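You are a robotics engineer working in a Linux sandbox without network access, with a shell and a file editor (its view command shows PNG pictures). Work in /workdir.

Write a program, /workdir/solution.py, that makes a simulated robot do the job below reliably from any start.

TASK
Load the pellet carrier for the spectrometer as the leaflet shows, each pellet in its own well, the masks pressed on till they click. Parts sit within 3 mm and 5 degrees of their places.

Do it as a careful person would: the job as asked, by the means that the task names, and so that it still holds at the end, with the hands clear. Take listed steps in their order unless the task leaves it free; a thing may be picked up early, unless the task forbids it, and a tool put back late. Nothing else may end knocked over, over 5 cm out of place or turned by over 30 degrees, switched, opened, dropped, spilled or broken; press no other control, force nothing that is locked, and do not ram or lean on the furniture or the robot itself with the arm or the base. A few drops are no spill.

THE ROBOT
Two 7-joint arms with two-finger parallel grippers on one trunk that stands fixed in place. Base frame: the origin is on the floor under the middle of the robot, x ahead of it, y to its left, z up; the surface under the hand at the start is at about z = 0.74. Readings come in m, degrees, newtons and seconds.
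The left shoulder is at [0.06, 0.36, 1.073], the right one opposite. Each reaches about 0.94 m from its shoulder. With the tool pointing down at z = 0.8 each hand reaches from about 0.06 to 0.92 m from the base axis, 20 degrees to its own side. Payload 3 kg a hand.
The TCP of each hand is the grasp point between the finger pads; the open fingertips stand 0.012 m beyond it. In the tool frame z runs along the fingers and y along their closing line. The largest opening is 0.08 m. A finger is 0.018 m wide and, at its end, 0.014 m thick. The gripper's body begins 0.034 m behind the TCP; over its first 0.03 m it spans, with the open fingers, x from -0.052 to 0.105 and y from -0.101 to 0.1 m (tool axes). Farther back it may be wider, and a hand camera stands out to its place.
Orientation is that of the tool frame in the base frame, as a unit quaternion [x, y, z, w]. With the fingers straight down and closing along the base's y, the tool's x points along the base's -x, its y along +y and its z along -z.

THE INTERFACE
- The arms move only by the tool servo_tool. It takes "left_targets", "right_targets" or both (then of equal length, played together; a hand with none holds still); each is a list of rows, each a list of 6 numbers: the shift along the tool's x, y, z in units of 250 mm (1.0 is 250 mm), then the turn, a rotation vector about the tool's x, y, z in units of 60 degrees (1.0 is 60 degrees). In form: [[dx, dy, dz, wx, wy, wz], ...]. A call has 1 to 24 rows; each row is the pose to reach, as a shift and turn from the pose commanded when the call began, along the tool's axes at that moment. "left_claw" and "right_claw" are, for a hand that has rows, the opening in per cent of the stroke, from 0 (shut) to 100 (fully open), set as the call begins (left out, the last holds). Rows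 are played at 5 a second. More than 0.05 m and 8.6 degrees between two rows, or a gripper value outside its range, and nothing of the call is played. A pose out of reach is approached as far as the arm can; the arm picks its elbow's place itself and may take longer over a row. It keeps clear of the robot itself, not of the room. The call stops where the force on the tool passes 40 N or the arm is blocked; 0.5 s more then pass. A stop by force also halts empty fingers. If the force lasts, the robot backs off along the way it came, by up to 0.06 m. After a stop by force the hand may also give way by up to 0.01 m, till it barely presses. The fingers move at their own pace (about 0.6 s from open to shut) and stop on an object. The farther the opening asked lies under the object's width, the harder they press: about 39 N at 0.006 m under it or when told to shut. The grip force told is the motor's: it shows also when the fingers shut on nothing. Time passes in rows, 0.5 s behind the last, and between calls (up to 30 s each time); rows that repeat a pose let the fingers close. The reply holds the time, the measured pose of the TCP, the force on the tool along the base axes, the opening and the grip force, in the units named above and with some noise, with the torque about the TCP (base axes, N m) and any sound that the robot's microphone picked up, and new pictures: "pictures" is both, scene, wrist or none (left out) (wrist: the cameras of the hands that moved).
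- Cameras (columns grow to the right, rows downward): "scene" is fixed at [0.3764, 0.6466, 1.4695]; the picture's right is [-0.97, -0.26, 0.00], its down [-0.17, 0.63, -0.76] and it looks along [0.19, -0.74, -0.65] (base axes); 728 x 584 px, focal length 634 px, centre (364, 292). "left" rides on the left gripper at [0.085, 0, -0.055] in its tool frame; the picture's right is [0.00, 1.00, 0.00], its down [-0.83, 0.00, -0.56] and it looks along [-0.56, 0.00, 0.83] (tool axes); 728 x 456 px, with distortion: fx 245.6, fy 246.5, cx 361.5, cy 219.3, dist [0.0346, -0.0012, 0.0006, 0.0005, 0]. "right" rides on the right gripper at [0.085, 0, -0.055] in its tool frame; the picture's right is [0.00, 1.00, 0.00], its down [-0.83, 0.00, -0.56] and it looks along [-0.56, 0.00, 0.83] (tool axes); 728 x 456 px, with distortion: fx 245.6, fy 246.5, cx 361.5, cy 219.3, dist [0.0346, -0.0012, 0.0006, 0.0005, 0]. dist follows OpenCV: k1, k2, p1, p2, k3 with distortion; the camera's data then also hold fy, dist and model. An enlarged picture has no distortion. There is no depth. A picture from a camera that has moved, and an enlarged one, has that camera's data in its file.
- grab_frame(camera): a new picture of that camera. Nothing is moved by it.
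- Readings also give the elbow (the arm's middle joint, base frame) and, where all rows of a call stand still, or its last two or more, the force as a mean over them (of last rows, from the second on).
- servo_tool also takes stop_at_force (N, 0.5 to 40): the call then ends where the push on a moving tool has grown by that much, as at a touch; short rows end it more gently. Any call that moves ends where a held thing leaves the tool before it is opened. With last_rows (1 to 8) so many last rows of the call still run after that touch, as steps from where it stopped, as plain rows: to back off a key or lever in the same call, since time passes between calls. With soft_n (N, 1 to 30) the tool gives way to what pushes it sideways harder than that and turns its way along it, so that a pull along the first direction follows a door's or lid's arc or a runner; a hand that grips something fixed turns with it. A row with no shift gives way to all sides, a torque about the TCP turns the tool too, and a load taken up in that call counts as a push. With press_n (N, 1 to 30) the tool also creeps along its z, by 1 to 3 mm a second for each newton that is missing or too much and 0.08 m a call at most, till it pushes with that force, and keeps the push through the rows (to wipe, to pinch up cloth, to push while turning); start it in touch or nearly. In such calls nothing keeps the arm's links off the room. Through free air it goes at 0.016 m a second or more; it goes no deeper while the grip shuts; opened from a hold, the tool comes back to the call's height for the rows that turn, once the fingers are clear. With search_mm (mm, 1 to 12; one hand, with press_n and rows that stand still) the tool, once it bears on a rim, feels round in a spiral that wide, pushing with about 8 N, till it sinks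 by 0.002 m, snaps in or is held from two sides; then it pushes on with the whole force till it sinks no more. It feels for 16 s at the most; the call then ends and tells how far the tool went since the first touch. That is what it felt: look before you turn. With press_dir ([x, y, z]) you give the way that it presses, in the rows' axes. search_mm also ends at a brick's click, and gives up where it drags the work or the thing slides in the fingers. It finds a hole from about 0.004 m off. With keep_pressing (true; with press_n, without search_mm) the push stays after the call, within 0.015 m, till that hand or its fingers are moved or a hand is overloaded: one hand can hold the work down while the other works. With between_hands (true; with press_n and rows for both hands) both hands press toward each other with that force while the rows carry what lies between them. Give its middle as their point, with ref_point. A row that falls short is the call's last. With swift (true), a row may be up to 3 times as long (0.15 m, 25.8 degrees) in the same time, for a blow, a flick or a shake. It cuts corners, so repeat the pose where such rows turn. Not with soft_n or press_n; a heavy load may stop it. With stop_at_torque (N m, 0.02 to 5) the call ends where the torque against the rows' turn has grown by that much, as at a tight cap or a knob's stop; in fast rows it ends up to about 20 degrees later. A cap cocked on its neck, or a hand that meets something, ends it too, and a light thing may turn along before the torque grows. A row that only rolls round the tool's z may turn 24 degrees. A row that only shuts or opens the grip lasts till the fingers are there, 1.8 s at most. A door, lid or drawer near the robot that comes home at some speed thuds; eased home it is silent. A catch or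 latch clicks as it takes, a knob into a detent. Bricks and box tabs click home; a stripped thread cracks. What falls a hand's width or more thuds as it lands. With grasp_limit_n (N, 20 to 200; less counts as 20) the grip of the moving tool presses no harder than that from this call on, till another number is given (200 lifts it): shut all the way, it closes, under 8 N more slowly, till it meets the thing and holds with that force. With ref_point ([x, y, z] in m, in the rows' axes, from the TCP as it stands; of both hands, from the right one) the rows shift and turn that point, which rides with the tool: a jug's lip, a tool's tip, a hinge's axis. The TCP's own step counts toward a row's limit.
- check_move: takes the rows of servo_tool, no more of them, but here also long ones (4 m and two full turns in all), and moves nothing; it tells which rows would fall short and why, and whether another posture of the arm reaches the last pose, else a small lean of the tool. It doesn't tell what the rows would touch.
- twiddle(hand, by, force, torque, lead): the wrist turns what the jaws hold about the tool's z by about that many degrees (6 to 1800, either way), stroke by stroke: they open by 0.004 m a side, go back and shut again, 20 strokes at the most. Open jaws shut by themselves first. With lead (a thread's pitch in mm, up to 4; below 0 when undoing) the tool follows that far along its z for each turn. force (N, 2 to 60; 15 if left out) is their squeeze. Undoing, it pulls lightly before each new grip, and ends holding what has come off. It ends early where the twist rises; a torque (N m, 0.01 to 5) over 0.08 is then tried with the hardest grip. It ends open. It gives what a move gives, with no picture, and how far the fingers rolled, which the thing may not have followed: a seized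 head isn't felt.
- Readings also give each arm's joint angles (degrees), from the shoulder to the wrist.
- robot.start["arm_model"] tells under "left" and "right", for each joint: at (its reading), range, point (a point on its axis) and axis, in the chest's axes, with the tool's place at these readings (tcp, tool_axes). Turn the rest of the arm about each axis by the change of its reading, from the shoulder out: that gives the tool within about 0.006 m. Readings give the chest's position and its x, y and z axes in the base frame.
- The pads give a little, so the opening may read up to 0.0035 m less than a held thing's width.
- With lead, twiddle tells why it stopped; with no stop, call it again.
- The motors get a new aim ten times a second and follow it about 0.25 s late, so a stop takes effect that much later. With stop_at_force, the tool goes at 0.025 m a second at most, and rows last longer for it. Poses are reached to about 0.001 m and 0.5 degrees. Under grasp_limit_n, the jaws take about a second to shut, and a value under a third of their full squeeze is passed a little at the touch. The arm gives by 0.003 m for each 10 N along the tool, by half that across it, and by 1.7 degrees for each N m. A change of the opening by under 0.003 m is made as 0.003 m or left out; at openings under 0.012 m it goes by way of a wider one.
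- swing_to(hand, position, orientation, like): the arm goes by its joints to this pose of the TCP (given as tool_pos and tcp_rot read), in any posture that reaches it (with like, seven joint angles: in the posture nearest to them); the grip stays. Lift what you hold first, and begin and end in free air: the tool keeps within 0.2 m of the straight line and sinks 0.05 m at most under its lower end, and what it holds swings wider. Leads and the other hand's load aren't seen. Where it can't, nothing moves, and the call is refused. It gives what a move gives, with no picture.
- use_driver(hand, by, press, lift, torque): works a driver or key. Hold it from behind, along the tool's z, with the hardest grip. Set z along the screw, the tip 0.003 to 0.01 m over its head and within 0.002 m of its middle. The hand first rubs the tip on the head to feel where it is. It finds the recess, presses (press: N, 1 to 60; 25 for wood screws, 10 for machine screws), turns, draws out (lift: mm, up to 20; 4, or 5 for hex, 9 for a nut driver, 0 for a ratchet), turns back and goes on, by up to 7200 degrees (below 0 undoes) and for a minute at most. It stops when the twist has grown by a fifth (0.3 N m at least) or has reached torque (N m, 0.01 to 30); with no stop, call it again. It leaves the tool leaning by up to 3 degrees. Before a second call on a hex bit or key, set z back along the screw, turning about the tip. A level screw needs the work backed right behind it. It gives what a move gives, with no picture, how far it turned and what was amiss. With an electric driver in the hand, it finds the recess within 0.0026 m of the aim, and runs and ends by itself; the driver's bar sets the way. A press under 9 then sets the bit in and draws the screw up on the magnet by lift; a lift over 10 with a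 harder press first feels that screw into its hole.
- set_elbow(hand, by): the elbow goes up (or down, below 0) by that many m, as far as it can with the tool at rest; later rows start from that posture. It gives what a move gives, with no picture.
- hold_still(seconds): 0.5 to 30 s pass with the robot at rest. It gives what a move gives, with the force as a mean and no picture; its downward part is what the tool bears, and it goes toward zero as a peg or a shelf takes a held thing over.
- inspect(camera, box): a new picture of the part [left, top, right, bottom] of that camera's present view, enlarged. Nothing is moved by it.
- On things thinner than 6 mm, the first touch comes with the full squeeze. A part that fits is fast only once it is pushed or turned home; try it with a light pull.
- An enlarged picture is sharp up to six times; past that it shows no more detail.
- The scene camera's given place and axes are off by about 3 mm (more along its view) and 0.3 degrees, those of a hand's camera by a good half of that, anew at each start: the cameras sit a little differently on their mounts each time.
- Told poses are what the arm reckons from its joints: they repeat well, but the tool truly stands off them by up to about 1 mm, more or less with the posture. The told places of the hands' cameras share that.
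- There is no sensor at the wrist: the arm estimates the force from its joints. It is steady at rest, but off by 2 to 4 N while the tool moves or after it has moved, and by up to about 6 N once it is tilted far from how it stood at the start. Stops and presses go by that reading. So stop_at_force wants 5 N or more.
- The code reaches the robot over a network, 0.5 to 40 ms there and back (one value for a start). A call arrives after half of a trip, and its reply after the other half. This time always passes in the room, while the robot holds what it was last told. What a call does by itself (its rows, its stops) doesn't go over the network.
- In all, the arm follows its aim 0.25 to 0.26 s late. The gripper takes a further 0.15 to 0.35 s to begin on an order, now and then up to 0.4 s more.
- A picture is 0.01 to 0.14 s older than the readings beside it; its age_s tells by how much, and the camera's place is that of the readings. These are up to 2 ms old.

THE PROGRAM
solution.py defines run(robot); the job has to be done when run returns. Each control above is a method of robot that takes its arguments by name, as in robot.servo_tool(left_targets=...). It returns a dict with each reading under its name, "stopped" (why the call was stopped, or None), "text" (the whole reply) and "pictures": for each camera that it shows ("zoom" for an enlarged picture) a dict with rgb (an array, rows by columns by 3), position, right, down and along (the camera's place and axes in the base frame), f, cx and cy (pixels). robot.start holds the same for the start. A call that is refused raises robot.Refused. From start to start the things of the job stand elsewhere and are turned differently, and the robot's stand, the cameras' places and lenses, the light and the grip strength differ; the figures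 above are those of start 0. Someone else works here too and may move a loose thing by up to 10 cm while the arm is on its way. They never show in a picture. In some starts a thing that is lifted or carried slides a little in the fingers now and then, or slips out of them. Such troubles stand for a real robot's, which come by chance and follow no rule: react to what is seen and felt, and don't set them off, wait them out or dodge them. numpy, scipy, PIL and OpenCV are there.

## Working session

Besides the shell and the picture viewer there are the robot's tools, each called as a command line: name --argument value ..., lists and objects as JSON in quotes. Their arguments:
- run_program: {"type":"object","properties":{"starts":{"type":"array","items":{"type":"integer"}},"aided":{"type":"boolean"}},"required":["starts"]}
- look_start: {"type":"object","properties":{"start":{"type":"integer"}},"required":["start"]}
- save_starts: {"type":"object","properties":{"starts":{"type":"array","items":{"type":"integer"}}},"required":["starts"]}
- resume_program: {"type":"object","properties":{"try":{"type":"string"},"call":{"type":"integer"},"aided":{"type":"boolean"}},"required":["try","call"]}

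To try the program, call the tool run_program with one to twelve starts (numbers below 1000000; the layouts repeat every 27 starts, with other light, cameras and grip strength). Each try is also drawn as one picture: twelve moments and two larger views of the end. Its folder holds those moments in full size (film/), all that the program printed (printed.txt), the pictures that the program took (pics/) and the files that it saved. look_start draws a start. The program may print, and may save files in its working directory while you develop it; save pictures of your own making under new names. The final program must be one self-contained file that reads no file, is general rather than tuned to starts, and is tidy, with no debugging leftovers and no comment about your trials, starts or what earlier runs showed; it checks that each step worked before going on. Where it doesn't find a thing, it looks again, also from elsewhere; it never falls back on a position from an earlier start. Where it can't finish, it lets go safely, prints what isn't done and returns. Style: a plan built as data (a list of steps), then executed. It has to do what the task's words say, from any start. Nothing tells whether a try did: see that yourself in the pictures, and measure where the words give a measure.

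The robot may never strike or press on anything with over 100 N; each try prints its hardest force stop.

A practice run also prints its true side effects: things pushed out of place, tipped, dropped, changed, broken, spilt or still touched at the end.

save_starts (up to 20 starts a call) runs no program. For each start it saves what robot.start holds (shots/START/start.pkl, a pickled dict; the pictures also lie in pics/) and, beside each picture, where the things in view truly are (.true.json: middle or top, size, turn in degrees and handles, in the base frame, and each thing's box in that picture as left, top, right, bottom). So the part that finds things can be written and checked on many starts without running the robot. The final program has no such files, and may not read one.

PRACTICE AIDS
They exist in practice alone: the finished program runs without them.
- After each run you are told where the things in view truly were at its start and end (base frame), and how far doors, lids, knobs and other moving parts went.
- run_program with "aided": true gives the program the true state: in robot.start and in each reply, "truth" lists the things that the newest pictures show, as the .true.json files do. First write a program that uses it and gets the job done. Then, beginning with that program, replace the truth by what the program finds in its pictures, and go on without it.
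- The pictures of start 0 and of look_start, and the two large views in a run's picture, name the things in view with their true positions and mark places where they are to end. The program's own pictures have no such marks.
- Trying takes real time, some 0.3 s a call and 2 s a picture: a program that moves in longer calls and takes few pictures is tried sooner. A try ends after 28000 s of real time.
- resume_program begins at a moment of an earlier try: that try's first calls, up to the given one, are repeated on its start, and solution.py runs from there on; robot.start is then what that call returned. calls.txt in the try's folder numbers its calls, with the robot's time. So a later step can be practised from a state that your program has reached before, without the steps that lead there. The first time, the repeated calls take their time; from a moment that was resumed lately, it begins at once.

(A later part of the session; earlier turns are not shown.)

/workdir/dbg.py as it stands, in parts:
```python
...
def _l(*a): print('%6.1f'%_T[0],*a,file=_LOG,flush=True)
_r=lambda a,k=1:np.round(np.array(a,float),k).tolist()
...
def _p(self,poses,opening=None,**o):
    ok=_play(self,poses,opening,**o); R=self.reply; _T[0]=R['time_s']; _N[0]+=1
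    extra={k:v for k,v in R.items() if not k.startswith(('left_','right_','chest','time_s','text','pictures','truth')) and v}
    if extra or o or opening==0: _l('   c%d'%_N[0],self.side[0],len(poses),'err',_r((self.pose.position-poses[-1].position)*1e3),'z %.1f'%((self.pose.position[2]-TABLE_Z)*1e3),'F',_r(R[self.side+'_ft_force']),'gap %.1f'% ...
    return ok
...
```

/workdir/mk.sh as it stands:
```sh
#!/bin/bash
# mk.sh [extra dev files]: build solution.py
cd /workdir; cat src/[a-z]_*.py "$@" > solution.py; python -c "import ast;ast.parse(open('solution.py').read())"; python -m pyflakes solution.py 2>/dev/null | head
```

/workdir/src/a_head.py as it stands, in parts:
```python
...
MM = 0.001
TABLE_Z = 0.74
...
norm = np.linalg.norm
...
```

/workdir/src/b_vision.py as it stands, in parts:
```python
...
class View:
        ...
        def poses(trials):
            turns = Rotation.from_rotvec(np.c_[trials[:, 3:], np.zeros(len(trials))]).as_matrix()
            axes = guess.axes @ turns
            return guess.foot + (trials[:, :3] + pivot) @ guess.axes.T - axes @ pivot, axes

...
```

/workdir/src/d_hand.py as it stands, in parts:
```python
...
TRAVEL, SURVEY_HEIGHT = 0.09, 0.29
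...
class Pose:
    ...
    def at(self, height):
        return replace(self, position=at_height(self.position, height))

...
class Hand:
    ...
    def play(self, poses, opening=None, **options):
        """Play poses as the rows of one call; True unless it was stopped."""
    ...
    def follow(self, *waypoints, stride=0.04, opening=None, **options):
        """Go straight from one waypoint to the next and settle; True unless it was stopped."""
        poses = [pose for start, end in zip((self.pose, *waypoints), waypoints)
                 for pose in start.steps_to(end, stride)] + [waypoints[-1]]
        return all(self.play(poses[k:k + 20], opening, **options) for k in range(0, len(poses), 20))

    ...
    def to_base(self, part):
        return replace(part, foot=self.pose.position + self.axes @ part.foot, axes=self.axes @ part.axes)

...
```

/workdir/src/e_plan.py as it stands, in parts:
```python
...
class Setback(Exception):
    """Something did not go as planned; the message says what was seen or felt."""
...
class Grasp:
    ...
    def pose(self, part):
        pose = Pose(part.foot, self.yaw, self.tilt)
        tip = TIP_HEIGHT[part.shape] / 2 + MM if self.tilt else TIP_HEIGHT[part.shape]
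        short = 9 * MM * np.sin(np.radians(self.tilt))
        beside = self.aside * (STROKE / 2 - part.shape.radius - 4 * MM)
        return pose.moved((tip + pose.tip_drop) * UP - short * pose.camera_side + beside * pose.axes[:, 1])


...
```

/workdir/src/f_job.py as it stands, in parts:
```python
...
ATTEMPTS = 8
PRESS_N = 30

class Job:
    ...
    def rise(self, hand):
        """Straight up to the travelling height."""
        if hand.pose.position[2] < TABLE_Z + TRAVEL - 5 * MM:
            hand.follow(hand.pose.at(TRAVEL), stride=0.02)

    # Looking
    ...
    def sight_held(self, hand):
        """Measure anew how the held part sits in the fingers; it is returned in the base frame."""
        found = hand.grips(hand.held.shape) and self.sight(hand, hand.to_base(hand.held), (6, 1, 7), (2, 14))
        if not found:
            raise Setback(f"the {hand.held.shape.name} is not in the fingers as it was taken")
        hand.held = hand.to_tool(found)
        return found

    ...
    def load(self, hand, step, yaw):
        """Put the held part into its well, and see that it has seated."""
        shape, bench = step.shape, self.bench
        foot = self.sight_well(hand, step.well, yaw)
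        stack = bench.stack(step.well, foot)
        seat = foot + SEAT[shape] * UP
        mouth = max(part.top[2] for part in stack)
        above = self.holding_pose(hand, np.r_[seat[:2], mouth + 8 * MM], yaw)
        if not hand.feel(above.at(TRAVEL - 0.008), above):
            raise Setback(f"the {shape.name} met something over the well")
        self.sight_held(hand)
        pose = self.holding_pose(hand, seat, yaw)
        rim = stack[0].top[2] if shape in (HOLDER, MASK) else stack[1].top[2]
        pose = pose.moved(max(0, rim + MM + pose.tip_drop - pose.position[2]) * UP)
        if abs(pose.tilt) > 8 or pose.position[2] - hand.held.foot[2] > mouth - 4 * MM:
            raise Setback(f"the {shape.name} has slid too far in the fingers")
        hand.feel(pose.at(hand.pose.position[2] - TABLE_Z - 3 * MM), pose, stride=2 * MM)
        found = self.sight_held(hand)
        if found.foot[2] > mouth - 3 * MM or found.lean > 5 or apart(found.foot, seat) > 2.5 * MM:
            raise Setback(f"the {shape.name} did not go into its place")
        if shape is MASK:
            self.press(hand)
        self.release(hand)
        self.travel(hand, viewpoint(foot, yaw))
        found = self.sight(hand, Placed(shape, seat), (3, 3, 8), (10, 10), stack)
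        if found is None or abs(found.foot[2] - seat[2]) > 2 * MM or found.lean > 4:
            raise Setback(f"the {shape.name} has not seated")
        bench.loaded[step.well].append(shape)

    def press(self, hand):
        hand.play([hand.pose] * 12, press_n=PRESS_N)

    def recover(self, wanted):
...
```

```bash
cd /workdir && ls runs/010_start1 && cut -c1-260 runs/010_start1/log.txt
```

```text
calls.txt
film
film.png
log.txt
pics
printed.txt
solution.py
   0.0 c0 survey 
   2.3    c1 r 8 err [-0.5, -0.4, 0.1] z 290.1 F [0.7, -0.2, 0.7] gap 79.9 {"right joints allow a turn about the tool's z of": '[200.0, -230.0]'}
   4.2    c2 l 7 err [-0.2, 0.2, 0.1] z 290.1 F [-1.4, -1.1, -0.9] gap 79.9 {"left joints allow a turn about the tool's z of": '[260.0, -160.0]'}
   6.6    c4 l 9 err [-0.2, -0.6, -1.0] z 289.0 F [-0.9, -0.7, 0.4] gap 79.9 {"left joints allow a turn about the tool's z of": '[250.0, -80.0]'}
   8.8    c6 l 8 err [0.2, 0.3, -0.5] z 289.5 F [-0.1, 0.6, 0.4] gap 79.9 {"left joints allow a turn about the tool's z of": '[250.0, -100.0]'}
  11.1    c8 l 8 err [-0.2, 0.2, 0.0] z 290.0 F [-0.7, 0.4, -0.7] gap 79.9 {"left joints allow a turn about the tool's z of": '[220.0, -120.0]'}
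  13.9    c10 l 11 err [0.3, -0.9, -0.4] z 289.6 F [-1.7, -0.5, 0.9] gap 79.9 {"left joints allow a turn about the tool's z of": '[230.0, -200.0]'}
  15.2    c11 r 4 err [0.3, 0.7, -0.3] z 289.7 F [0.6, 0.1, 0.4] gap 79.9 {"right joints allow a turn about the tool's z of": '[180.0, -240.0]'}
  17.4    c13 r 8 err [-0.3, -0.3, 0.4] z 290.4 F [1.1, 0.2, 0.8] gap 79.9 {"right joints allow a turn about the tool's z of": '[140.0, -280.0]'}
  19.6    c15 r 8 err [1.0, 0.2, -0.2] z 289.8 F [1.5, 0.5, 0.9] gap 79.9 {"right joints allow a turn about the tool's z of": '[110.0, -250.0]'}
  21.8    c17 r 8 err [-0.2, -0.3, 0.9] z 290.9 F [0.2, 0.0, 0.0] gap 79.9 {"right joints allow a turn about the tool's z of": '[130.0, -210.0]'}
  21.8 found {'mask': 5, 'spacer': 5, 'green': 1, 'orange': 1, 'red': 1, 'white': 1, 'black': 1, 'holder': 5}
  21.8 c18 attempt holder in well 1
  31.6    c19 r 10 err [-0.5, 0.0, -0.3] z 289.7 F [0.4, 0.3, 0.3] gap 79.9 {"right joints allow a turn about the tool's z of": '[200.0, -230.0]'}
  35.4    c20 l 16 err [-0.9, 0.8, 0.5] z 90.5 F [-0.8, -0.7, -0.8] gap 79.9 {"left joints allow a turn about the tool's z of": '[320.0, -70.0]'}
  35.4    fit p21 well sup 0.66 d [2.9, -1.4, 0.2] lean 0.0 at [594.3, 22.4, 0.2]
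  38.7    c22 l 13 err [0.6, -0.3, -0.7] z 89.3 F [0.0, 0.6, -0.7] gap 79.9 {"left joints allow a turn about the tool's z of": '[230.0, -160.0]'}
  38.7    fit p23 well sup 0.62 d [0.5, -0.5, -0.1] lean 0.0 at [591.9, 23.3, -0.1]
  42.0    c24 l 13 err [-0.3, 0.6, -0.3] z 89.7 F [-0.2, -0.6, 0.2] gap 79.9 {"left joints allow a turn about the tool's z of": '[150.0, -250.0]'}
  42.0    fit p25 well sup 0.62 d [1.9, 1.7, -0.3] lean 0.0 at [593.3, 25.5, -0.3]
  45.3    c26 l 13 err [0.5, -0.3, 0.7] z 90.7 F [-2.9, 0.2, 0.5] gap 79.9 {"left joints allow a turn about the tool's z of": '[60.0, -340.0]'}
  45.3    fit p27 well sup 0.63 d [4.0, 0.3, -0.2] lean 0.0 at [595.4, 24.1, -0.2]
  45.3 calib left [1.3, 0.7, 0.5] [0.01, -0.03, -0.02] misfit 1.6
  50.0    c28 l 20 err [-0.8, -0.9, 0.1] z 223.7 F [-0.5, -0.3, -0.3] gap 79.9 {"left joints allow a turn about the tool's z of": '[180.0, -180.0]'}
  52.8    c29 l 11 err [0.8, 1.1, 0.3] z 290.3 F [-1.9, -0.7, -1.9] gap 79.9 {"left joints allow a turn about the tool's z of": '[230.0, -120.0]'}
  55.5    c30 r 11 err [0.7, 0.2, -0.3] z 89.7 F [0.1, 0.2, 0.3] gap 79.9 {"right joints allow a turn about the tool's z of": '[80.0, -320.0]'}
  55.5    fit p31 well sup 0.63 d [2.6, 0.9, 2.2] lean 0.0 at [599.4, -247.3, 2.2]
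  59.1    c32 r 14 err [0.2, -0.2, -0.1] z 89.9 F [0.2, 0.0, -0.7] gap 79.9 {"right joints allow a turn about the tool's z of": '[160.0, -240.0]'}
  59.1    fit p33 well sup 0.64 d [0.4, -1.5, 1.8] lean 0.0 at [597.2, -249.7, 1.8]
  62.4    c34 r 13 err [0.2, -0.3, 0.1] z 90.1 F [1.5, 1.2, 1.5] gap 79.9 {"right joints allow a turn about the tool's z of": '[250.0, -150.0]'}
  62.4    fit p35 well sup 0.62 d [2.8, -4.1, 1.5] lean 0.0 at [599.6, -252.3, 1.5]
  65.9    c36 r 14 err [-0.0, -0.1, 0.5] z 90.5 F [0.2, 1.0, 0.9] gap 79.9 {"right joints allow a turn about the tool's z of": '[350.0, -60.0]'}
  65.9    fit p37 well sup 0.58 d [5.0, -1.3, 1.3] lean 0.0 at [601.8, -249.5, 1.3]
  65.9 calib right [-0.8, 1.1, 2.4] [0.02, 0.01, 0.0] misfit 1.2
  65.9 c37 pick ('holder', [0.685, 0.285], 'left', -102, 0, 0, np.float64(0.1))
  71.1    c38 r 20 err [-1.6, -0.2, -0.5] z 237.8 F [0.3, 0.1, 0.0] gap 79.9 {"right joints allow a turn about the tool's z of": '[170.0, -190.0]'}
  73.2    c39 r 8 err [0.6, -0.1, -0.5] z 289.5 F [0.1, 1.3, 0.1] gap 79.9 {"right joints allow a turn about the tool's z of": '[120.0, -230.0]'}
  76.9    c40 l 15 err [1.4, 1.1, 0.6] z 90.6 F [-1.4, -0.1, 0.9] gap 65.9 {"left joints allow a turn about the tool's z of": '[150.0, -250.0]'}
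  76.9    fit p41 holder sup 0.69 d [0.4, 2.3, -0.1] lean 0.0 at [685.8, 287.4, -0.1]
  80.6    c42 l 15 err [0.3, 0.1, -0.1] z 25.3 F [-0.2, -1.0, 0.4] gap 65.9 {"left joints allow a turn about the tool's z of": '[150.0, -250.0]'}
  80.6    fit p43 holder sup 0.55 d [0.2, 0.1, -0.2] lean 0.0 at [686.1, 287.5, -0.2]
  82.6    c44 l 2 err [-0.4, 0.8, 0.2] z 25.5 F [0.0, 0.2, -0.5] gap 49.6 {"left joints allow a turn about the tool's z of": '[150.0, -250.0]'}
  83.3    c45 l 1 err [0.2, -0.1, 0.1] z 25.6 F [-0.1, 0.2, -0.1] gap 49.6 {"left joints allow a turn about the tool's z of": '[150.0, -240.0]'}
  84.8    c46 l 5 err [-0.2, -0.8, -0.2] z 89.8 F [-0.1, 0.0, -3.5] gap 49.6 {"left joints allow a turn about the tool's z of": '[150.0, -250.0]'}
  84.8 c46 load ('holder in well 1', 'left', -89)
  87.3    c47 l 9 err [0.1, 0.6, 0.9] z 90.9 F [-3.8, -1.1, -1.7] gap 49.6 {"left joints allow a turn about the tool's z of": '[190.0, -200.0]'}
  87.3    fit p48 well sup 0.60 d [1.7, 0.2, 0.2] lean 0.0 at [593.1, 24.0, 0.2]
  91.0    c49 l 15 err [-0.9, 0.1, 0.1] z 54.9 F [-0.9, 0.8, -1.2] gap 49.6 {"left joints allow a turn about the tool's z of": '[190.0, -210.0]'}
  91.0    fit p50 holder sup 0.59 d [0.6, 0.0, 0.0] lean 0.9 at [592.6, 24.1, 29.3]
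  94.5    c51 l 12 err [0.4, -0.1, 0.0] z 34.8 F [-0.5, 1.4, -0.8] gap 49.6 {"left joints allow a turn about the tool's z of": '[190.0, -210.0]'}
  94.5    fit p52 holder sup 0.54 d [-0.1, 0.4, -0.1] lean 0.5 at [593.4, 24.3, 9.1]
  96.0    c53 l 2 err [0.1, -0.1, 0.2] z 35.0 F [-0.5, 1.6, 0.8] gap 59.6 {"left joints allow a turn about the tool's z of": '[190.0, -210.0]'}
  96.7    c54 l 1 err [0.1, 0.0, 0.0] z 35.0 F [-0.7, 1.3, 0.7] gap 59.6 {"left joints allow a turn about the tool's z of": '[190.0, -210.0]'}
  98.0    c55 l 4 err [0.3, 0.4, 0.1] z 90.1 F [-0.7, 1.7, -0.6] gap 59.6 {"left joints allow a turn about the tool's z of": '[190.0, -210.0]'}
  99.1    c56 l 2 err [-0.4, -0.2, -0.5] z 89.5 F [-2.0, -0.2, -0.7] gap 59.6 {"left joints allow a turn about the tool's z of": '[190.0, -200.0]'}
  99.1    fit p57 holder sup 0.65 d [0.3, 0.3, -0.1] lean 0.0 at [593.4, 24.3, 9.1]
  99.1 c57 attempt spacer in well 1
  99.1 c57 pick ('spacer', [0.512, 0.268], 'left', -107, 0, 0, 0.1)
 102.5    c58 l 9 err [0.8, 0.6, -0.3] z 89.7 F [-2.2, -1.8, -1.0] gap 55.5 {"left joints allow a turn about the tool's z of": '[160.0, -210.0]'}
 102.5    fit p59 spacer sup 0.76 d [1.6, 2.6, 0.1] lean 0.0 at [513.6, 270.2, 0.1]
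 106.2    c60 l 15 err [0.3, -0.3, -1.0] z 21.1 F [-2.3, 0.3, -0.4] gap 55.5 {"left joints allow a turn about the tool's z of": '[160.0, -260.0]'}
 106.2    fit p61 spacer sup 0.69 d [0.2, -0.5, -0.2] lean 0.0 at [513.8, 269.7, -0.1]
 108.2    c62 l 2 err [0.1, 0.2, 0.0] z 21.1 F [-2.2, 0.2, -0.4] gap 38.9 {"left joints allow a turn about the tool's z of": '[160.0, -260.0]'}
 109.0    c63 l 1 err [0.0, 0.0, 0.0] z 21.1 F [-2.2, 0.2, -0.4] gap 38.9 {"left joints allow a turn about the tool's z of": '[160.0, -260.0]'}
 110.5    c64 l 5 err [0.0, 0.7, 0.1] z 90.1 F [-0.9, 0.1, -1.0] gap 38.9 {"left joints allow a turn about the tool's z of": '[160.0, -200.0]'}
 110.5 c64 load ('spacer in well 1', 'left', -89)
 112.8    c65 l 9 err [-0.0, -0.4, 1.3] z 91.3 F [-1.0, -0.8, -1.3] gap 38.9 {"left joints allow a turn about the tool's z of": '[190.0, -200.0]'}
 112.8    fit p66 holder sup 0.62 d [0.4, 0.4, 0.0] lean 0.0 at [593.6, 24.4, 9.0]
 115.9    c67 l 12 err [0.1, 0.6, 0.3] z 68.3 F [-1.1, 0.9, -0.8] gap 38.9 {"left joints allow a turn about the tool's z of": '[190.0, -210.0]'}
 115.9    fit p68 spacer sup 0.65 d [0.5, -0.1, -0.3] lean 0.1 at [594.1, 24.9, 47.0]
 118.8    c69 l 10 err [0.3, -0.1, 0.1] z 52.2 F [0.2, 0.6, -0.1] gap 38.9 {"left joints allow a turn about the tool's z of": '[190.0, -210.0]'}
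 118.8    fit p70 spacer sup 0.62 d [0.1, -0.2, -0.3] lean 0.1 at [594.0, 24.2, 30.6]
 120.2    c71 l 2 err [0.0, -0.1, 0.0] z 52.2 F [0.2, 0.6, 0.2] gap 50.0 {"left joints allow a turn about the tool's z of": '[190.0, -210.0]'}
 120.9    c72 l 1 err [0.0, 0.1, 0.0] z 52.2 F [0.3, 0.6, 0.3] gap 50.0 {"left joints allow a turn about the tool's z of": '[190.0, -210.0]'}
 122.0    c73 l 3 err [-0.4, -0.4, -0.4] z 89.6 F [-1.5, -0.9, -0.4] gap 50.0 {"left joints allow a turn about the tool's z of": '[190.0, -210.0]'}
 123.0    c74 l 2 err [-0.2, 0.1, -0.2] z 89.8 F [-1.9, 0.2, 0.1] gap 50.0 {"left joints allow a turn about the tool's z of": '[190.0, -200.0]'}
 123.0    fit p75 spacer sup 0.75 d [0.2, 0.1, -0.9] lean 0.3 at [593.8, 24.5, 12.1]
 123.0 c75 attempt red pellet in well 1
 123.0 c75 pick ('red', [0.489, -0.31], 'right', 92, 0, 0, 0.1)
 127.4    c76 l 17 err [-0.7, 0.9, -2.7] z 287.3 F [0.1, 0.0, 1.2] gap 79.9 {"left joints allow a turn about the tool's z of": '[230.0, -120.0]'}
 130.7    c77 r 14 err [0.4, 0.1, 0.0] z 90.0 F [0.0, 0.4, 0.9] gap 55.9 {"right joints allow a turn about the tool's z of": '[190.0, -170.0]'}
 130.7    fit p78 pellet sup 0.72 d [1.5, -2.1, -0.4] lean 0.0 at [490.5, -311.8, -0.4]
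 134.8    c79 r 17 err [0.3, -0.1, -0.1] z 18.5 F [0.1, -0.1, 1.1] gap 55.9 {"right joints allow a turn about the tool's z of": '[250.0, -170.0]'}
 134.8    fit p80 pellet sup 0.69 d [-0.0, -0.3, -0.3] lean 0.0 at [490.5, -312.1, -0.6]
 136.5    c81 r 2 err [0.1, 0.4, 0.1] z 18.6 F [-0.7, 0.6, 1.2] gap 38.5 {"right joints allow a turn about the tool's z of": '[250.0, -170.0]'}
 137.2    c82 r 1 err [0.0, 0.0, 0.0] z 18.6 F [-0.7, 0.8, 1.1] gap 38.5 {"right joints allow a turn about the tool's z of": '[250.0, -170.0]'}
 138.8    c83 r 5 err [-0.8, -0.4, -0.1] z 89.9 F [-0.2, 0.9, -0.5] gap 38.5 {"right joints allow a turn about the tool's z of": '[190.0, -170.0]'}
 138.8 c83 load ('red pellet in well 1', 'right', 91)
 141.7    c84 r 11 err [-0.8, 0.7, 0.7] z 90.7 F [0.4, 0.1, -1.0] gap 38.5 {"right joints allow a turn about the tool's z of": '[200.0, -190.0]'}
 141.7    fit p85 holder sup 0.63 d [-0.3, -1.7, -0.2] lean 0.0 at [593.3, 22.7, 8.8]
 145.0    c86 r 13 err [0.0, -0.0, 0.2] z 66.0 F [0.3, 0.1, -0.3] gap 38.5 {"right joints allow a turn about the tool's z of": '[200.0, -190.0]'}
 145.0    fit p87 pellet sup 0.66 d [0.0, 0.4, -0.1] lean 0.7 at [593.3, 23.1, 46.9]
 147.7    c88 r 9 err [-0.1, -0.1, 0.4] z 52.3 F [0.8, 0.2, 0.5] gap 38.5 {"right joints allow a turn about the tool's z of": '[200.0, -190.0]'}
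 147.7    fit p89 pellet sup 0.65 d [0.3, -0.1, 0.2] lean 0.3 at [593.5, 22.5, 33.4]
 148.9    c90 r 2 err [0.1, -0.1, -0.2] z 52.1 F [0.8, -0.1, 1.3] gap 50.3 {"right joints allow a turn about the tool's z of": '[200.0, -190.0]'}
 149.7    c91 r 1 err [0.0, 0.0, 0.0] z 52.1 F [0.8, -0.1, 1.3] gap 50.3 {"right joints allow a turn about the tool's z of": '[200.0, -190.0]'}
 150.8    c92 r 3 err [-0.2, 0.0, 0.5] z 90.5 F [1.4, 0.8, -0.2] gap 50.3 {"right joints allow a turn about the tool's z of": '[200.0, -190.0]'}
 151.9    c93 r 2 err [-0.9, 0.2, -0.6] z 89.4 F [0.3, -0.1, 0.5] gap 50.3 {"right joints allow a turn about the tool's z of": '[200.0, -190.0]'}
 151.9    fit p94 pellet sup 0.65 d [0.3, -0.7, -0.5] lean 0.3 at [593.6, 22.0, 30.4]
 151.9 c94 attempt mask in well 1
 151.9 c94 pick ('mask', [0.699, -0.088], 'left', -130, 0, 0, 0.1)
 156.9    c95 r 18 err [0.7, -1.3, -1.8] z 288.2 F [0.2, 1.1, -0.1] gap 79.9 {"right joints allow a turn about the tool's z of": '[120.0, -230.0]'}
 161.5    c96 l 20 err [-1.0, -1.1, 0.2] z 90.2 F [-0.8, 0.1, -1.2] gap 68.1 {"left joints allow a turn about the tool's z of": '[130.0, -200.0]'}
 161.5    fit p97 mask sup 0.65 d [1.8, 0.7, -0.4] lean 0.0 at [700.4, -87.8, -0.4]
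 165.6    c98 l 17 err [0.9, 0.8, -0.5] z 15.1 F [-0.3, 0.6, 0.2] gap 68.1 {"left joints allow a turn about the tool's z of": '[130.0, -200.0]'}
 165.6    fit p99 mask sup 0.55 d [-0.3, -0.3, 0.1] lean 0.0 at [700.1, -88.1, -0.2]
 167.5    c100 l 2 err [0.0, 0.1, 0.0] z 15.1 F [-0.4, 0.6, 0.2] gap 51.4 {"left joints allow a turn about the tool's z of": '[130.0, -200.0]'}
 168.2    c101 l 1 err [0.1, 0.0, 0.0] z 15.1 F [-0.3, 0.6, 0.2] gap 51.4 {"left joints allow a turn about the tool's z of": '[130.0, -200.0]'}
 169.8    c102 l 5 err [0.4, -0.3, -0.1] z 89.9 F [-1.6, -1.3, -1.9] gap 51.1 {"left joints allow a turn about the tool's z of": '[130.0, -200.0]'}
 169.8 c102 load ('mask in well 1', 'left', -89)
 171.7    c103 l 7 err [-0.5, 0.6, -0.5] z 89.5 F [-0.4, -2.0, -1.7] gap 51.1 {"left joints allow a turn about the tool's z of": '[190.0, -200.0]'}
 171.7    fit p104 holder sup 0.58 d [0.4, 1.3, 0.4] lean 0.0 at [593.7, 24.1, 9.4]
 174.8    c105 l 12 err [0.1, -1.0, 0.5] z 69.4 F [-0.1, 0.2, -0.9] gap 51.1 {"left joints allow a turn about the tool's z of": '[190.0, -210.0]'}
 174.8    fit p106 mask sup 0.46 d [0.5, 0.8, -7.0] lean 0.7 at [594.2, 23.8, 46.9]
 177.9    c107 l 10 err [0.5, -0.1, 1.4] z 55.3 F [-1.9, 1.3, 2.8] gap 51.1 {"left joints allow a turn about the tool's z of": '[190.0, -210.0]'}
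 177.9    fit p108 mask sup 0.58 d [-0.2, -1.1, -1.2] lean 0.3 at [594.0, 23.0, 31.7]
 180.2    c109 l 6 err [0.2, -0.1, -0.2] z 55.1 F [-1.9, 2.0, 10.0] gap 51.1 {"left joints allow a turn about the tool's z of": '[190.0, -210.0]'}
 180.2 orce: 0.1 | right_joint angles: [-143.2, 66.4, 122.0, 153.8, -51.5, 81.6, 14.5] | right_elbow: [-0.1158, -0.5792, 1.24] | left joints allow a turn about the tool's z of: [190.0, -210.0] | chest position: [-0.0002, -0.0, 1.0731] | chest axes: [[1.0, 0.0,
 180.2    fit p110 mask sup 0.58 d [0.0, 0.1, 0.2] lean 0.1 at [594.1, 22.8, 31.6]
 182.6    c111 l 6 err [0.6, -0.2, -0.2] z 54.9 F [-3.9, 3.6, 14.9] gap 51.1 {"left joints allow a turn about the tool's z of": '[190.0, -210.0]'}
 182.6  | right_joint angles: [-143.2, 66.4, 122.0, 153.8, -51.5, 81.6, 14.5] | right_elbow: [-0.1158, -0.5792, 1.24] | left joints allow a turn about the tool's z of: [190.0, -210.0] | chest position: [-0.0004, 0.0001, 1.0731] | chest axes: [[1.0, 0.0, 0.0004
 182.6    fit p112 mask sup 0.58 d [-0.2, -0.2, 0.2] lean 0.2 at [594.6, 22.4, 31.6]
 184.9    c113 l 6 err [-0.4, 0.7, -0.9] z 54.0 F [-4.3, 5.1, 19.7] gap 51.1 {"left joints allow a turn about the tool's z of": '[190.0, -210.0]', 'heard': 'snap'}
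 184.9  angles: [-143.2, 66.4, 122.0, 153.8, -51.5, 81.6, 14.5] | right_elbow: [-0.1158, -0.5792, 1.24] | left joints allow a turn about the tool's z of: [190.0, -210.0] | chest position: [-0.0004, 0.0001, 1.0731] | chest axes: [[1.0, 0.0, 0.0005], [0.0, 1.0, 
 184.9    fit p114 mask sup 0.56 d [0.4, -0.4, -0.1] lean 0.2 at [594.6, 22.7, 30.6]
 187.2    c115 l 6 err [0.0, 0.0, 0.0] z 54.0 F [-5.4, 6.2, 24.0] gap 51.1 {"left joints allow a turn about the tool's z of": '[190.0, -210.0]'}
 187.2  | right_joint angles: [-143.2, 66.4, 122.0, 153.8, -51.5, 81.6, 14.5] | right_elbow: [-0.1158, -0.5792, 1.24] | left joints allow a turn about the tool's z of: [190.0, -210.0] | chest position: [-0.0005, 0.0001, 1.0731] | chest axes: [[1.0, 0.0, 0.0006
 187.2    fit p116 mask sup 0.56 d [0.0, -0.1, -0.1] lean 0.3 at [594.6, 22.6, 30.5]
 189.5    c117 l 6 err [0.1, 0.0, -0.1] z 53.9 F [-7.4, 8.2, 30.8] gap 51.1 {"left joints allow a turn about the tool's z of": '[190.0, -210.0]'}
 189.5 0 | right_joint angles: [-143.2, 66.4, 122.0, 153.8, -51.5, 81.6, 14.5] | right_elbow: [-0.1158, -0.5792, 1.24] | left joints allow a turn about the tool's z of: [190.0, -210.0] | chest position: [-0.0007, 0.0002, 1.073] | chest axes: [[1.0, 0.0, 0.0007
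 189.5    fit p118 mask sup 0.56 d [-0.1, -0.1, 0.1] lean 0.3 at [594.6, 22.5, 30.5]
 192.1    c119 l 2 err [0.1, 0.2, 0.0] z 53.9 F [-1.1, 0.5, 0.0] gap 61.8 {"left joints allow a turn about the tool's z of": '[190.0, -210.0]'}
 192.8    c120 l 1 err [0.1, 0.0, 0.1] z 54.0 F [-1.2, 0.5, 0.1] gap 61.8 {"left joints allow a turn about the tool's z of": '[190.0, -210.0]'}
 193.9    c121 l 3 err [-0.8, 0.3, -13.6] z 76.4 F [-0.2, -1.0, 1.1] gap 61.8 {"left joints allow a turn about the tool's z of": '[190.0, -210.0]'}
 195.0    c122 l 2 err [0.0, -0.3, -0.3] z 89.7 F [-1.9, 0.4, -0.4] gap 61.8 {"left joints allow a turn about the tool's z of": '[190.0, -200.0]'}
 195.0    fit p123 mask sup 0.63 d [0.8, -1.3, -0.8] lean 0.1 at [594.5, 22.8, 30.7]
 199.6    c124 l 17 err [-0.3, 0.1, -0.4] z 289.6 F [0.8, -1.8, -0.5] gap 79.9 {"left joints allow a turn about the tool's z of": '[230.0, -120.0]'}
 200.5    c125 r 2 err [0.4, 0.6, -0.4] z 289.6 F [0.4, 0.0, 0.4] gap 79.9 {"right joints allow a turn about the tool's z of": '[120.0, -230.0]'}
```

```bash
cd /workdir
python - <<'E'
s=open('/workdir/src/f_job.py').read()
s=s.replace("hand.to_base(hand.held), (6, 1, 7), (2, 14))","hand.to_base(hand.held), (7, 1, 12), (2, 16))").replace("mouth + 8 * MM","mouth + 15 * MM").replace("above.at(TRAVEL - 0.008)","above.at(TRAVEL - 0.005)")
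s=s.replace('''        if hand.pose.position[2] < TABLE_Z + TRAVEL - 5 * MM:
            hand.follow(hand.pose.at(TRAVEL), stride=0.02)
''','''        for _ in range(3):
            if hand.pose.position[2] < TABLE_Z + TRAVEL - 5 * MM:
                hand.follow(hand.pose.at(TRAVEL), stride=0.02)
''')
s=s.replace('''        hand.play([hand.pose] * 12, press_n=PRESS_N)
''','''        """Press down, harder each time, till the mask is heard to snap on."""
        for force in PRESS_N:
            hand.play([hand.pose] * 8, press_n=force)
            if hand.reply.get("heard"):
                return
        raise Setback("the mask did not click")
''').replace("PRESS_N = 30","PRESS_N = (20, 25, 30)")
open('/workdir/src/f_job.py','w').write(s)
s=open('/workdir/dbg.py').read()
s=s.replace("'pictures','truth'))","'pictures','truth','left joints','right joints'))")
s=s.replace("if extra or o or opening==0:","if extra or o.get('press_n') or (o.get('stop_at_force') and norm(self.pose.position-poses[-1].position)>0.0017) or norm(self.pose.position-poses[-1].position)>0.003 and len(poses)<20:")
s+='''
_go=Job.go
def _g(self,hand,goal,opening=None):
    try: _go(self,hand,goal,opening)
    finally: _l('   go',hand.side[0],_r(goal.position,2),round(goal.yaw),round(goal.tilt),'q',[round(x) for x in hand.reply[hand.side+'_joint angles']])
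Job.go=_g
'''
open('/workdir/dbg.py','w').write(s)
E
./mk.sh dbg.py
```

```text
(no output)
```

run_program --starts '[0,5,6,10]'

```text
start 0: the program ran to its end; ended at 1844 s after 902 calls; force stops 0; side effects: none; picture: runs/011_start0/film.png
truly, at the start (base frame, m): pellet carrier middle [0.611, -0.157, 0.757], turned -91.0 degrees; steel holder middle [0.735, 0.021, 0.755], turned -115.0 degrees; spacer ring middle [0.682, 0.254, 0.749], turned 162.0 degrees; iron ore pellet middle [0.622, -0.519, 0.747], turned -150.0 degrees; steel holder middle [0.858, 0.13, 0.755], turned 172.0 degrees; spacer ring middle [0.634, 0.148, 0.749], turned 111.0 degrees; limestone pellet middle [0.749, -0.264, 0.747], turned 148.0 degrees; steel holder middle [0.494, 0.193, 0.755], turned 144.0 degrees; spacer ring middle [0.741, -0.091, 0.749], turned -47.0 degrees; bauxite pellet middle [0.72, -0.171, 0.747], turned 63.0 degrees; steel holder middle [0.557, 0.106, 0.755], turned -15.0 degrees; spacer ring middle [0.712, 0.109, 0.749], turned 0.0 degrees; manganese ore pellet middle [0.727, -0.351, 0.747], turned 152.0 degrees; steel holder middle [0.785, 0.201, 0.755], turned 96.0 degrees; spacer ring middle [0.485, -0.119, 0.749], turned 134.0 degrees; copper ore pellet middle [0.521, -0.009, 0.747], turned 145.0 degrees
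truly, at the end (base frame, m): pellet carrier middle [0.611, -0.157, 0.757], turned -91.0 degrees; steel holder middle [0.593, -0.145, 0.776], turned -154.0 degrees; spacer ring middle [0.682, 0.254, 0.749], turned 162.0 degrees; iron ore pellet middle [0.622, -0.519, 0.747], turned -150.0 degrees; steel holder middle [0.858, 0.13, 0.755], turned 172.0 degrees; spacer ring middle [0.634, 0.148, 0.749], turned 111.0 degrees; limestone pellet middle [0.749, -0.264, 0.747], turned 148.0 degrees; steel holder middle [0.601, -0.163, 0.806], turned -66.0 degrees; spacer ring middle [0.741, -0.091, 0.749], turned -47.0 degrees; bauxite pellet middle [0.72, -0.171, 0.747], turned 63.0 degrees; steel holder middle [0.615, -0.098, 0.764], turned -93.0 degrees; spacer ring middle [0.712, 0.109, 0.749], turned 0.0 degrees; manganese ore pellet middle [0.727, -0.351, 0.747], turned 152.0 degrees; steel holder middle [0.616, -0.03, 0.764], turned 113.0 degrees; spacer ring middle [0.485, -0.119, 0.749], turned 134.0 degrees; copper ore pellet middle [0.521, -0.009, 0.747], turned 145.0 degrees
holder in well 2: the holder did not go into its place
holder in well 2: the holder is not in the fingers as it was taken
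holder in well 2: the holder met something over the well
holder in well 2: the holder met something over the well
holder in well 2: the holder has slid too far in the fingers
holder in well 3: the holder met something over the well
holder in well 3: well 3 is not where it was
holder in well 3: well 3 is not where it was
holder in well 3: well 3 is not where it was
holder in well 3: well 3 is not where it was
holder in well 3: well 3 is not where it was
holder in well 3: well 3 is not where it was
holder in well 3: well 3 is not where it was
Not done: holder in well 3, holder in well 4, holder in well 5, spacer in well 1, spacer in well 2, spacer in well 3, spacer in well 4, spacer in well 5, red pellet in well 1, white pellet in well 2, orange pellet in well 3, black pellet in well 4, green pellet in well 5, mask in well 1, mask in well 2, mask in well 3, mask in well 4, mask in well 5

start 5: the program ran to its end; ended at 703 s after 460 calls; force stops 0; side effects: none; picture: runs/011_start5/film.png
truly, at the start (base frame, m): pellet carrier middle [0.58, -0.002, 0.757], turned -91.0 degrees; steel holder middle [0.442, 0.073, 0.755], turned -151.0 degrees; spacer ring middle [0.552, 0.295, 0.749], turned 150.0 degrees; iron ore pellet middle [0.784, -0.039, 0.747], turned 105.0 degrees; steel holder middle [0.477, 0.334, 0.755], turned -4.0 degrees; spacer ring middle [0.685, -0.032, 0.749], turned 48.0 degrees; limestone pellet middle [0.696, -0.21, 0.747], turned -80.0 degrees; steel holder middle [0.465, 0.201, 0.755], turned 106.0 degrees; spacer ring middle [0.816, 0.278, 0.749], turned 107.0 degrees; bauxite pellet middle [0.458, -0.101, 0.747], turned 126.0 degrees; steel holder middle [0.909, 0.249, 0.755], turned -46.0 degrees; spacer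 ring middle [0.735, 0.261, 0.749], turned 68.0 degrees; manganese ore pellet middle [0.785, -0.2, 0.747], turned -81.0 degrees; steel holder middle [0.762, 0.102, 0.755], turned -81.0 degrees; spacer ring middle [0.677, 0.114, 0.749], turned -63.0 degrees; copper ore pellet middle [0.695, -0.108, 0.747], turned -78.0 degrees
truly, at the end (base frame, m): pellet carrier middle [0.58, -0.002, 0.757], turned -91.0 degrees; steel holder middle [0.582, -0.079, 0.764], turned -111.0 degrees; spacer ring middle [0.588, 0.124, 0.762], turned 155.0 degrees; iron ore pellet middle [0.588, 0.125, 0.778], turned 87.0 degrees; steel holder middle [0.588, 0.125, 0.764], turned -3.0 degrees; spacer ring middle [0.581, -0.146, 0.762], turned 74.0 degrees; limestone pellet middle [0.587, 0.058, 0.778], turned -101.0 degrees; steel holder middle [0.587, 0.058, 0.764], turned 131.0 degrees; spacer ring middle [0.587, 0.058, 0.762], turned 105.0 degrees; bauxite pellet middle [0.583, -0.011, 0.778], turned 170.0 degrees; steel holder middle [0.58, -0.147, 0.764], turned -29.0 degrees; spacer ring middle [0.583, -0.011, 0.762], turned 81.0 degrees; manganese ore pellet middle [0.582, -0.079, 0.778], turned -139.0 degrees; steel holder middle [0.583, -0.011, 0.764], turned -46.0 degrees; spacer ring middle [0.582, -0.079, 0.762], turned -17.0 degrees; copper ore pellet middle [0.581, -0.147, 0.778], turned -97.0 degrees
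spacer in well 4: the right hand fell short of its goal
The carrier is loaded.

start 6: the program ran to its end; ended at 779 s after 497 calls; force stops 0; side effects: none; picture: runs/011_start6/film.png
truly, at the start (base frame, m): pellet carrier middle [0.643, -0.046, 0.757], turned -90.0 degrees; steel holder middle [0.468, 0.151, 0.755], turned -18.0 degrees; spacer ring middle [0.81, 0.106, 0.749], turned -12.0 degrees; iron ore pellet middle [0.846, -0.113, 0.747], turned -101.0 degrees; steel holder middle [0.52, 0.298, 0.755], turned 38.0 degrees; spacer ring middle [0.868, 0.203, 0.749], turned 143.0 degrees; limestone pellet middle [0.482, -0.34, 0.747], turned 140.0 degrees; steel holder middle [0.618, 0.197, 0.755], turned -117.0 degrees; spacer ring middle [0.76, 0.31, 0.749], turned -100.0 degrees; bauxite pellet middle [0.764, 0.02, 0.747], turned 14.0 degrees; steel holder middle [0.603, 0.29, 0.755], turned 13.0 degrees; spacer ring middle [0.84, 0.035, 0.749], turned -23.0 degrees; manganese ore pellet middle [0.944, -0.333, 0.747], turned 166.0 degrees; steel holder middle [0.74, -0.149, 0.755], turned -10.0 degrees; spacer ring middle [0.515, 0.034, 0.749], turned 51.0 degrees; copper ore pellet middle [0.553, -0.089, 0.747], turned 170.0 degrees
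truly, at the end (base frame, m): pellet carrier middle [0.643, -0.046, 0.757], turned -90.0 degrees; steel holder middle [0.648, -0.123, 0.764], turned 14.0 degrees; spacer ring middle [0.648, -0.123, 0.762], turned 11.0 degrees; iron ore pellet middle [0.647, 0.081, 0.778], turned -113.0 degrees; steel holder middle [0.646, 0.081, 0.764], turned 41.0 degrees; spacer ring middle [0.648, -0.055, 0.762], turned 160.0 degrees; limestone pellet middle [0.647, 0.014, 0.778], turned 143.0 degrees; steel holder middle [0.648, -0.055, 0.764], turned -106.0 degrees; spacer ring middle [0.646, 0.081, 0.762], turned -90.0 degrees; bauxite pellet middle [0.648, -0.054, 0.778], turned 36.0 degrees; steel holder middle [0.647, 0.014, 0.764], turned 26.0 degrees; spacer ring middle [0.648, -0.191, 0.762], turned -40.0 degrees; manganese ore pellet middle [0.647, -0.123, 0.778], turned -171.0 degrees; steel holder middle [0.648, -0.191, 0.764], turned -42.0 degrees; spacer ring middle [0.647, 0.014, 0.762], turned 83.0 degrees; copper ore pellet middle [0.649, -0.191, 0.778], turned 116.0 degrees
The carrier is loaded.

start 10: the program crashed; ended at 853 s after 529 calls; force stops 0; side effects: none; picture: runs/011_start10/film.png
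truly, at the start (base frame, m): pellet carrier middle [0.593, 0.004, 0.757], turned -90.0 degrees; steel holder middle [0.389, 0.197, 0.755], turned -175.0 degrees; spacer ring middle [0.589, 0.29, 0.749], turned 38.0 degrees; iron ore pellet middle [0.426, -0.023, 0.747], turned 170.0 degrees; steel holder middle [0.525, 0.369, 0.755], turned 75.0 degrees; spacer ring middle [0.891, 0.276, 0.749], turned 148.0 degrees; limestone pellet middle [0.768, -0.194, 0.747], turned 67.0 degrees; steel holder middle [0.713, 0.304, 0.755], turned 159.0 degrees; spacer ring middle [0.469, 0.092, 0.749], turned 71.0 degrees; bauxite pellet middle [0.704, 0.225, 0.747], turned -179.0 degrees; steel holder middle [0.391, 0.063, 0.755], turned 107.0 degrees; spacer ring middle [0.703, -0.164, 0.749], turned -169.0 degrees; manganese ore pellet middle [0.447, -0.172, 0.747], turned 106.0 degrees; steel holder middle [0.724, 0.124, 0.755], turned -141.0 degrees; spacer ring middle [0.722, 0.012, 0.749], turned -109.0 degrees; copper ore pellet middle [0.698, -0.266, 0.747], turned -135.0 degrees
truly, at the end (base frame, m): pellet carrier middle [0.593, 0.004, 0.757], turned -90.0 degrees; steel holder middle [0.597, -0.072, 0.764], turned 122.0 degrees; spacer ring middle [0.597, 0.132, 0.762], turned 50.0 degrees; iron ore pellet middle [0.596, 0.132, 0.778], turned -117.0 degrees; steel holder middle [0.597, 0.131, 0.764], turned 78.0 degrees; spacer ring middle [0.597, -0.141, 0.762], turned 149.0 degrees; limestone pellet middle [0.597, 0.064, 0.778], turned 99.0 degrees; steel holder middle [0.597, 0.064, 0.764], turned 159.0 degrees; spacer ring middle [0.597, 0.064, 0.762], turned 109.0 degrees; bauxite pellet middle [0.597, -0.003, 0.778], turned -161.0 degrees; steel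 holder middle [0.598, -0.141, 0.764], turned 154.0 degrees; spacer ring middle [0.596, -0.072, 0.762], turned 112.0 degrees; manganese ore pellet middle [0.597, -0.072, 0.778], turned 170.0 degrees; steel holder middle [0.598, -0.004, 0.764], turned -116.0 degrees; spacer ring middle [0.597, -0.004, 0.762], turned -76.0 degrees; copper ore pellet middle [0.597, -0.14, 0.778], turned -139.0 degrees
spacer in well 4: the spacer is not in the fingers as it was taken
red pellet in well 1: the left hand was stopped on its way: stopped in row 4 (left hand): the held thing left the tool; the commanded pose is now the measured one
black pellet in well 4: the pellet is not in the fingers as it was taken
mask in well 1: well 1 is not where it was
Traceback (most recent call last):
  File "solution.py", line 1104, in run
    undone = job.carry_out(PLAN)
  File "solution.py", line 1087, in carry_out
    if self.attempt(step):
       ~~~~~~~~~~~~^^^^^^
  File "solution.py", line 1134, in g
    try: return f(self,*a,**k)
                ~^^^^^^^^^^^^^
  File "solution.py", line 1071, in attempt
    self.pick(part, grasp)
    ~~~~~~~~~^^^^^^^^^^^^^
  File "solution.py", line 1134, in g
    try: return f(self,*a,**k)
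                ~^^^^^^^^^^^^^
  File "solution.py", line 967, in pick
    self.travel(hand, grasp.pose(part).at(TRAVEL), grasp.opening(part))
    ~~~~~~~~~~~^^^^^^^^^^^^^^^^^^^^^^^^^^^^^^^^^^^^^^^^^^^^^^^^^^^^^^^^
  File "solution.py", line 868, in travel
    self.go(hand, goal, opening)
    ~~~~~~~^^^^^^^^^^^^^^^^^^^^^
  File "solution.py", line 1152, in _g
    try: _go(self,hand,goal,opening)
         ~~~^^^^^^^^^^^^^^^^^^^^^^^^
  File "solution.py", line 872, in go
    if not hand.follow(*waypoints, opening=opening):
           ~~~~~~~~~~~^^^^^^^^^^^^^^^^^^^^^^^^^^^^^
  File "solution.py", line 612, in follow
    return all(self.play(poses[k:k + 20], opening, **options) for k in range(0, len(poses), 20))
  File "solution.py", line 612, in <genexpr>
    return all(self.play(poses[k:k + 20], opening, **options) for k in range(0, len(poses), 20))
               ~~~~~~~~~^^^^^^^^^^^^^^^^^^^^^^^^^^^^^^^^^^^^^
  File "solution.py", line 1125, in _p
    ok=_play(self,poses,opening,**o); R=self.reply; _T[0]=R['time_s']; _N[0]+=1
  File "solution.py", line 604, in play
    reply = self.robot.servo_tool(**{self.side + "_targets": rows}, **options)
Refused: row 1 steps farther than a row can; nothing moved
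```

```bash
cd /workdir; cat > sb.sh <<'E'
#!/bin/bash
# sb.sh RUN [before] [after] [max]: the log round each setback
grep -v -E "SETBACK attempt" runs/$1/log.txt | grep -m ${4:-9} -B${2:-6} -A${3:-0} SETBACK | sed 's/np.float64//; s/, /,/g' | cut -c1-190
E
chmod +x sb.sh; ./sb.sh 011_start0 9 0 3; echo; ./sb.sh 011_start5 5; echo; ./sb.sh 011_start10 6; tail -8 runs/011_start10/log.txt | cut -c1-220
```

```text
 106.1    go l [0.49,0.19,0.83] -106 0 q [-93,-30,120,141,51,34,-121]
 106.1    fit p59 holder sup 0.64 d [1.6,1.3,-0.2] lean 0.0 at [493.5,192.6,-0.2]
 109.6    fit p61 holder sup 0.50 d [-0.1,-0.4,-0.1] lean 0.0 at [493.4,192.2,-0.4]
 113.4 c64 load ('holder in well 2','left',-90)
 116.1    go l [0.62,-0.13,0.83] -90 0 q [-106,-64,131,74,49,63,-70]
 116.1    fit p66 well sup 0.53 d [-0.2,0.1,-0.3] lean 0.0 at [615.2,-98.6,-0.3]
 119.5    fit p68 holder sup 0.55 d [-0.7,-0.7,-0.0] lean 0.5 at [614.9,-99.4,36.5]
 123.0    c69 l 16 err [0.1,-0.1,9.5] z 43.8 F [-0.6,0.8,-2.7] gap 49.4 {'stopped': 'stopped in row 12 (left hand): the force on the tool changed by as much as was asked; the ','stopped in r
 123.0    fit p70 holder sup 0.58 d [0.5,-0.2,-0.5] lean 0.4 at [615.8,-98.9,17.8]
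 123.0 SETBACK load the holder did not go into its place
--
 186.7 c112 attempt holder in well 2
 186.7 c112 pick ('holder',[0.735,0.02],'right',124,0,0,0.1)
 209.8    c113 r 18 err [1.2,-2.1,-2.4] z 87.6 F [0.0,-0.9,0.8] gap 66.0 
 209.8    go r [0.73,0.02,0.83] 124 0 q [-130,-67,142,59,38,66,-109]
 209.8    fit p114 holder sup 0.61 d [0.0,1.1,0.0] lean 0.0 at [734.9,20.6,0.0]
 213.3    fit p116 holder sup 0.57 d [-0.0,-0.4,-0.3] lean 0.0 at [734.9,20.2,-0.2]
 217.1 c119 load ('holder in well 2','right',89)
 219.8    go r [0.61,-0.06,0.83] 89 0 q [-106,-49,129,106,50,50,-92]
 219.8    fit p121 well sup 0.58 d [1.3,0.3,-0.4] lean 0.0 at [615.6,-98.8,-0.4]
 223.0 SETBACK load the holder is not in the fingers as it was taken
--
 321.3 c177 attempt holder in well 2
 321.3 c177 pick ('holder',[0.557,0.106],'right',138,0,0,0.1)
 355.8    go r [0.56,0.11,0.83] 138 0 q [-93,-59,125,92,55,59,-124]
 355.8    fit p179 holder sup 0.60 d [0.6,-0.7,0.1] lean 0.0 at [557.4,105.5,0.1]
 359.5    fit p181 holder sup 0.59 d [0.2,0.1,-0.4] lean 0.0 at [557.5,105.6,-0.4]
 363.5 c184 load ('holder in well 2','right',89)
 365.6    go r [0.62,-0.06,0.83] 89 0 q [-98,-59,118,105,63,59,-96]
 365.6    fit p186 well sup 0.38 d [0.6,0.2,-0.4] lean 0.0 at [615.5,-98.9,-0.4]
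 368.5    c187 r 13 err [0.2,0.4,14.4] z 75.4 F [0.1,0.7,-2.2] gap 49.4 {'stopped': 'stopped in row 11 (right hand): the force on the tool changed by as much as was asked; the','stopped in r
 368.5 SETBACK load the holder met something over the well

 297.8    fit p196 spacer sup 0.67 d [0.3,-0.4,-0.1] lean 0.2 at [585.9,-10.3,12.4]
 297.8 c196 attempt spacer in well 4
 297.8 c196 pick ('spacer',[0.675,0.115],'right',143,0,0,(0.2))
 302.4    go l [0.36,0.52,1.03] 0 0 q [-149,59,126,155,-46,76,10]
 307.1    go r [0.68,0.11,0.83] 143 0 q [10,75,56,55,-57,72,-87]
 307.1 SETBACK pick the right hand fell short of its goal

 302.5    fit p189 spacer sup 0.77 d [0.1,-2.6,0.2] lean 0.0 at [703.2,-164.7,0.2]
 306.4    fit p191 spacer sup 0.72 d [0.3,0.1,-0.1] lean 0.0 at [703.6,-164.6,0.2]
 310.5    c194 r 5 err [0.1,0.1,0.0] z 90.0 F [0.9,0.2,0.3] gap 14.0 {'stopped': 'stopped in row 5 (right hand): the held thing left the tool; the commanded pose is now the','stopped in row 
 310.5 c194 load ('spacer in well 4','right',90)
 312.3    go r [0.6,-0.04,0.83] 90 0 q [-8,43,42,108,-40,45,-34]
 312.3    fit p196 holder sup 0.63 d [0.3,-1.8,0.3] lean 0.0 at [598.0,-73.9,9.3]
 315.2 SETBACK load the spacer is not in the fingers as it was taken
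--
 431.8    go l [0.43,-0.02,0.83] -141 0 q [-15,42,60,127,-56,44,-58]
 431.8    fit p269 pellet sup 0.61 d [0.3,-0.3,-1.0] lean 0.0 at [425.4,-23.1,-1.0]
 435.9    fit p271 pellet sup 0.60 d [-0.1,-0.1,0.3] lean 0.0 at [425.3,-23.2,-0.7]
 439.8 c274 load ('red pellet in well 1','left',-89)
 441.1    c275 l 8 err [-76.7,-54.1,-0.1] z 89.9 F [-0.5,-1.5,0.5] gap 0.0 {'stopped': 'stopped in row 4 (left hand): the held thing left the tool; the commanded pose is now the ','stopped i
 441.1    go l [0.59,0.1,0.83] -89 0 q [-20,41,54,122,-50,43,-45]
 441.1 SETBACK load the left hand was stopped on its way: stopped in row 4 (left hand): the held thing left the tool; the commanded pose is now the measured one
--
 562.0    fit p351 pellet sup 0.58 d [0.5,-0.4,-0.8] lean 0.0 at [446.4,-172.0,-0.8]
 565.9    fit p353 pellet sup 0.55 d [-0.1,0.1,0.2] lean 0.0 at [446.3,-171.9,-0.7]
 569.8    c356 l 5 err [0.2,0.1,0.3] z 90.3 F [-0.1,-1.1,0.0] gap 28.9 {'stopped': 'stopped in row 5 (left hand): the held thing left the tool; the commanded pose is now the ','stopped in ro
 569.8 c356 load ('black pellet in well 4','left',-89)
 572.1    go l [0.6,-0.11,0.83] -89 0 q [-2,69,62,82,-63,68,-20]
 572.1    fit p358 holder sup 0.55 d [-0.8,-1.1,-0.3] lean 0.0 at [597.2,-72.9,8.7]
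 575.1 SETBACK load the pellet is not in the fingers as it was taken
--
 666.4    fit p418 mask sup 0.69 d [0.8,-0.8,-0.9] lean 0.0 at [593.3,-265.5,-0.9]
 670.5    fit p420 mask sup 0.61 d [0.1,-0.3,0.4] lean 0.0 at [593.3,-265.9,-0.4]
 674.8 c423 load ('mask in well 1','right',87)
 677.9    c424 r 12 err [1.3,0.1,-2.7] z 87.3 F [1.5,0.5,-0.9] gap 51.1 
 677.9    go r [0.61,0.17,0.83] 87 0 q [-109,-69,132,64,49,67,-63]
 677.9    fit p425 holder sup 0.23 d [-8.0,1.2,1.5] lean 0.0 at [602.7,131.5,10.5]
 677.9 SETBACK load well 1 is not where it was
 842.3    c522 r 8 err [-0.3, 0.8, -2.0] z 45.8 F [-3.2, -0.5, 15.9] gap 51.0 {'heard': 'snap'}
 844.6    c523 r 2 err [-0.2, -0.4, -6.8] z 39.0 F [0.7, 0.2, 0.5] gap 61.9 
 847.6    go r [0.6, -0.04, 0.83] 90 0 q [-102, -50, 128, 106, 50, 52, -89]
 847.6    fit p527 mask sup 0.63 d [-0.6, 0.7, -1.2] lean 0.4 at [596.9, -72.8, 30.2]
 847.6 c527 attempt mask in well 5
 847.6 c527 pick ('mask', [0.922, -0.277], 'right', 210, 43, 1, np.float64(25.5))
 852.5    c528 r 20 err [-115.9, 52.5, 1.5] z 91.5 F [1.2, -2.3, -1.7] gap 80.0 {'right hand out of reach, approached as far as the arm can': 'row 15 (row 15: joint 3, 7 at its end (1 is at the shoulder); short by 0.016 
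 852.5    go r [0.92, -0.29, 0.83] 210 43 q [-152, -50, 164, 96, 46, 4, -208]
```

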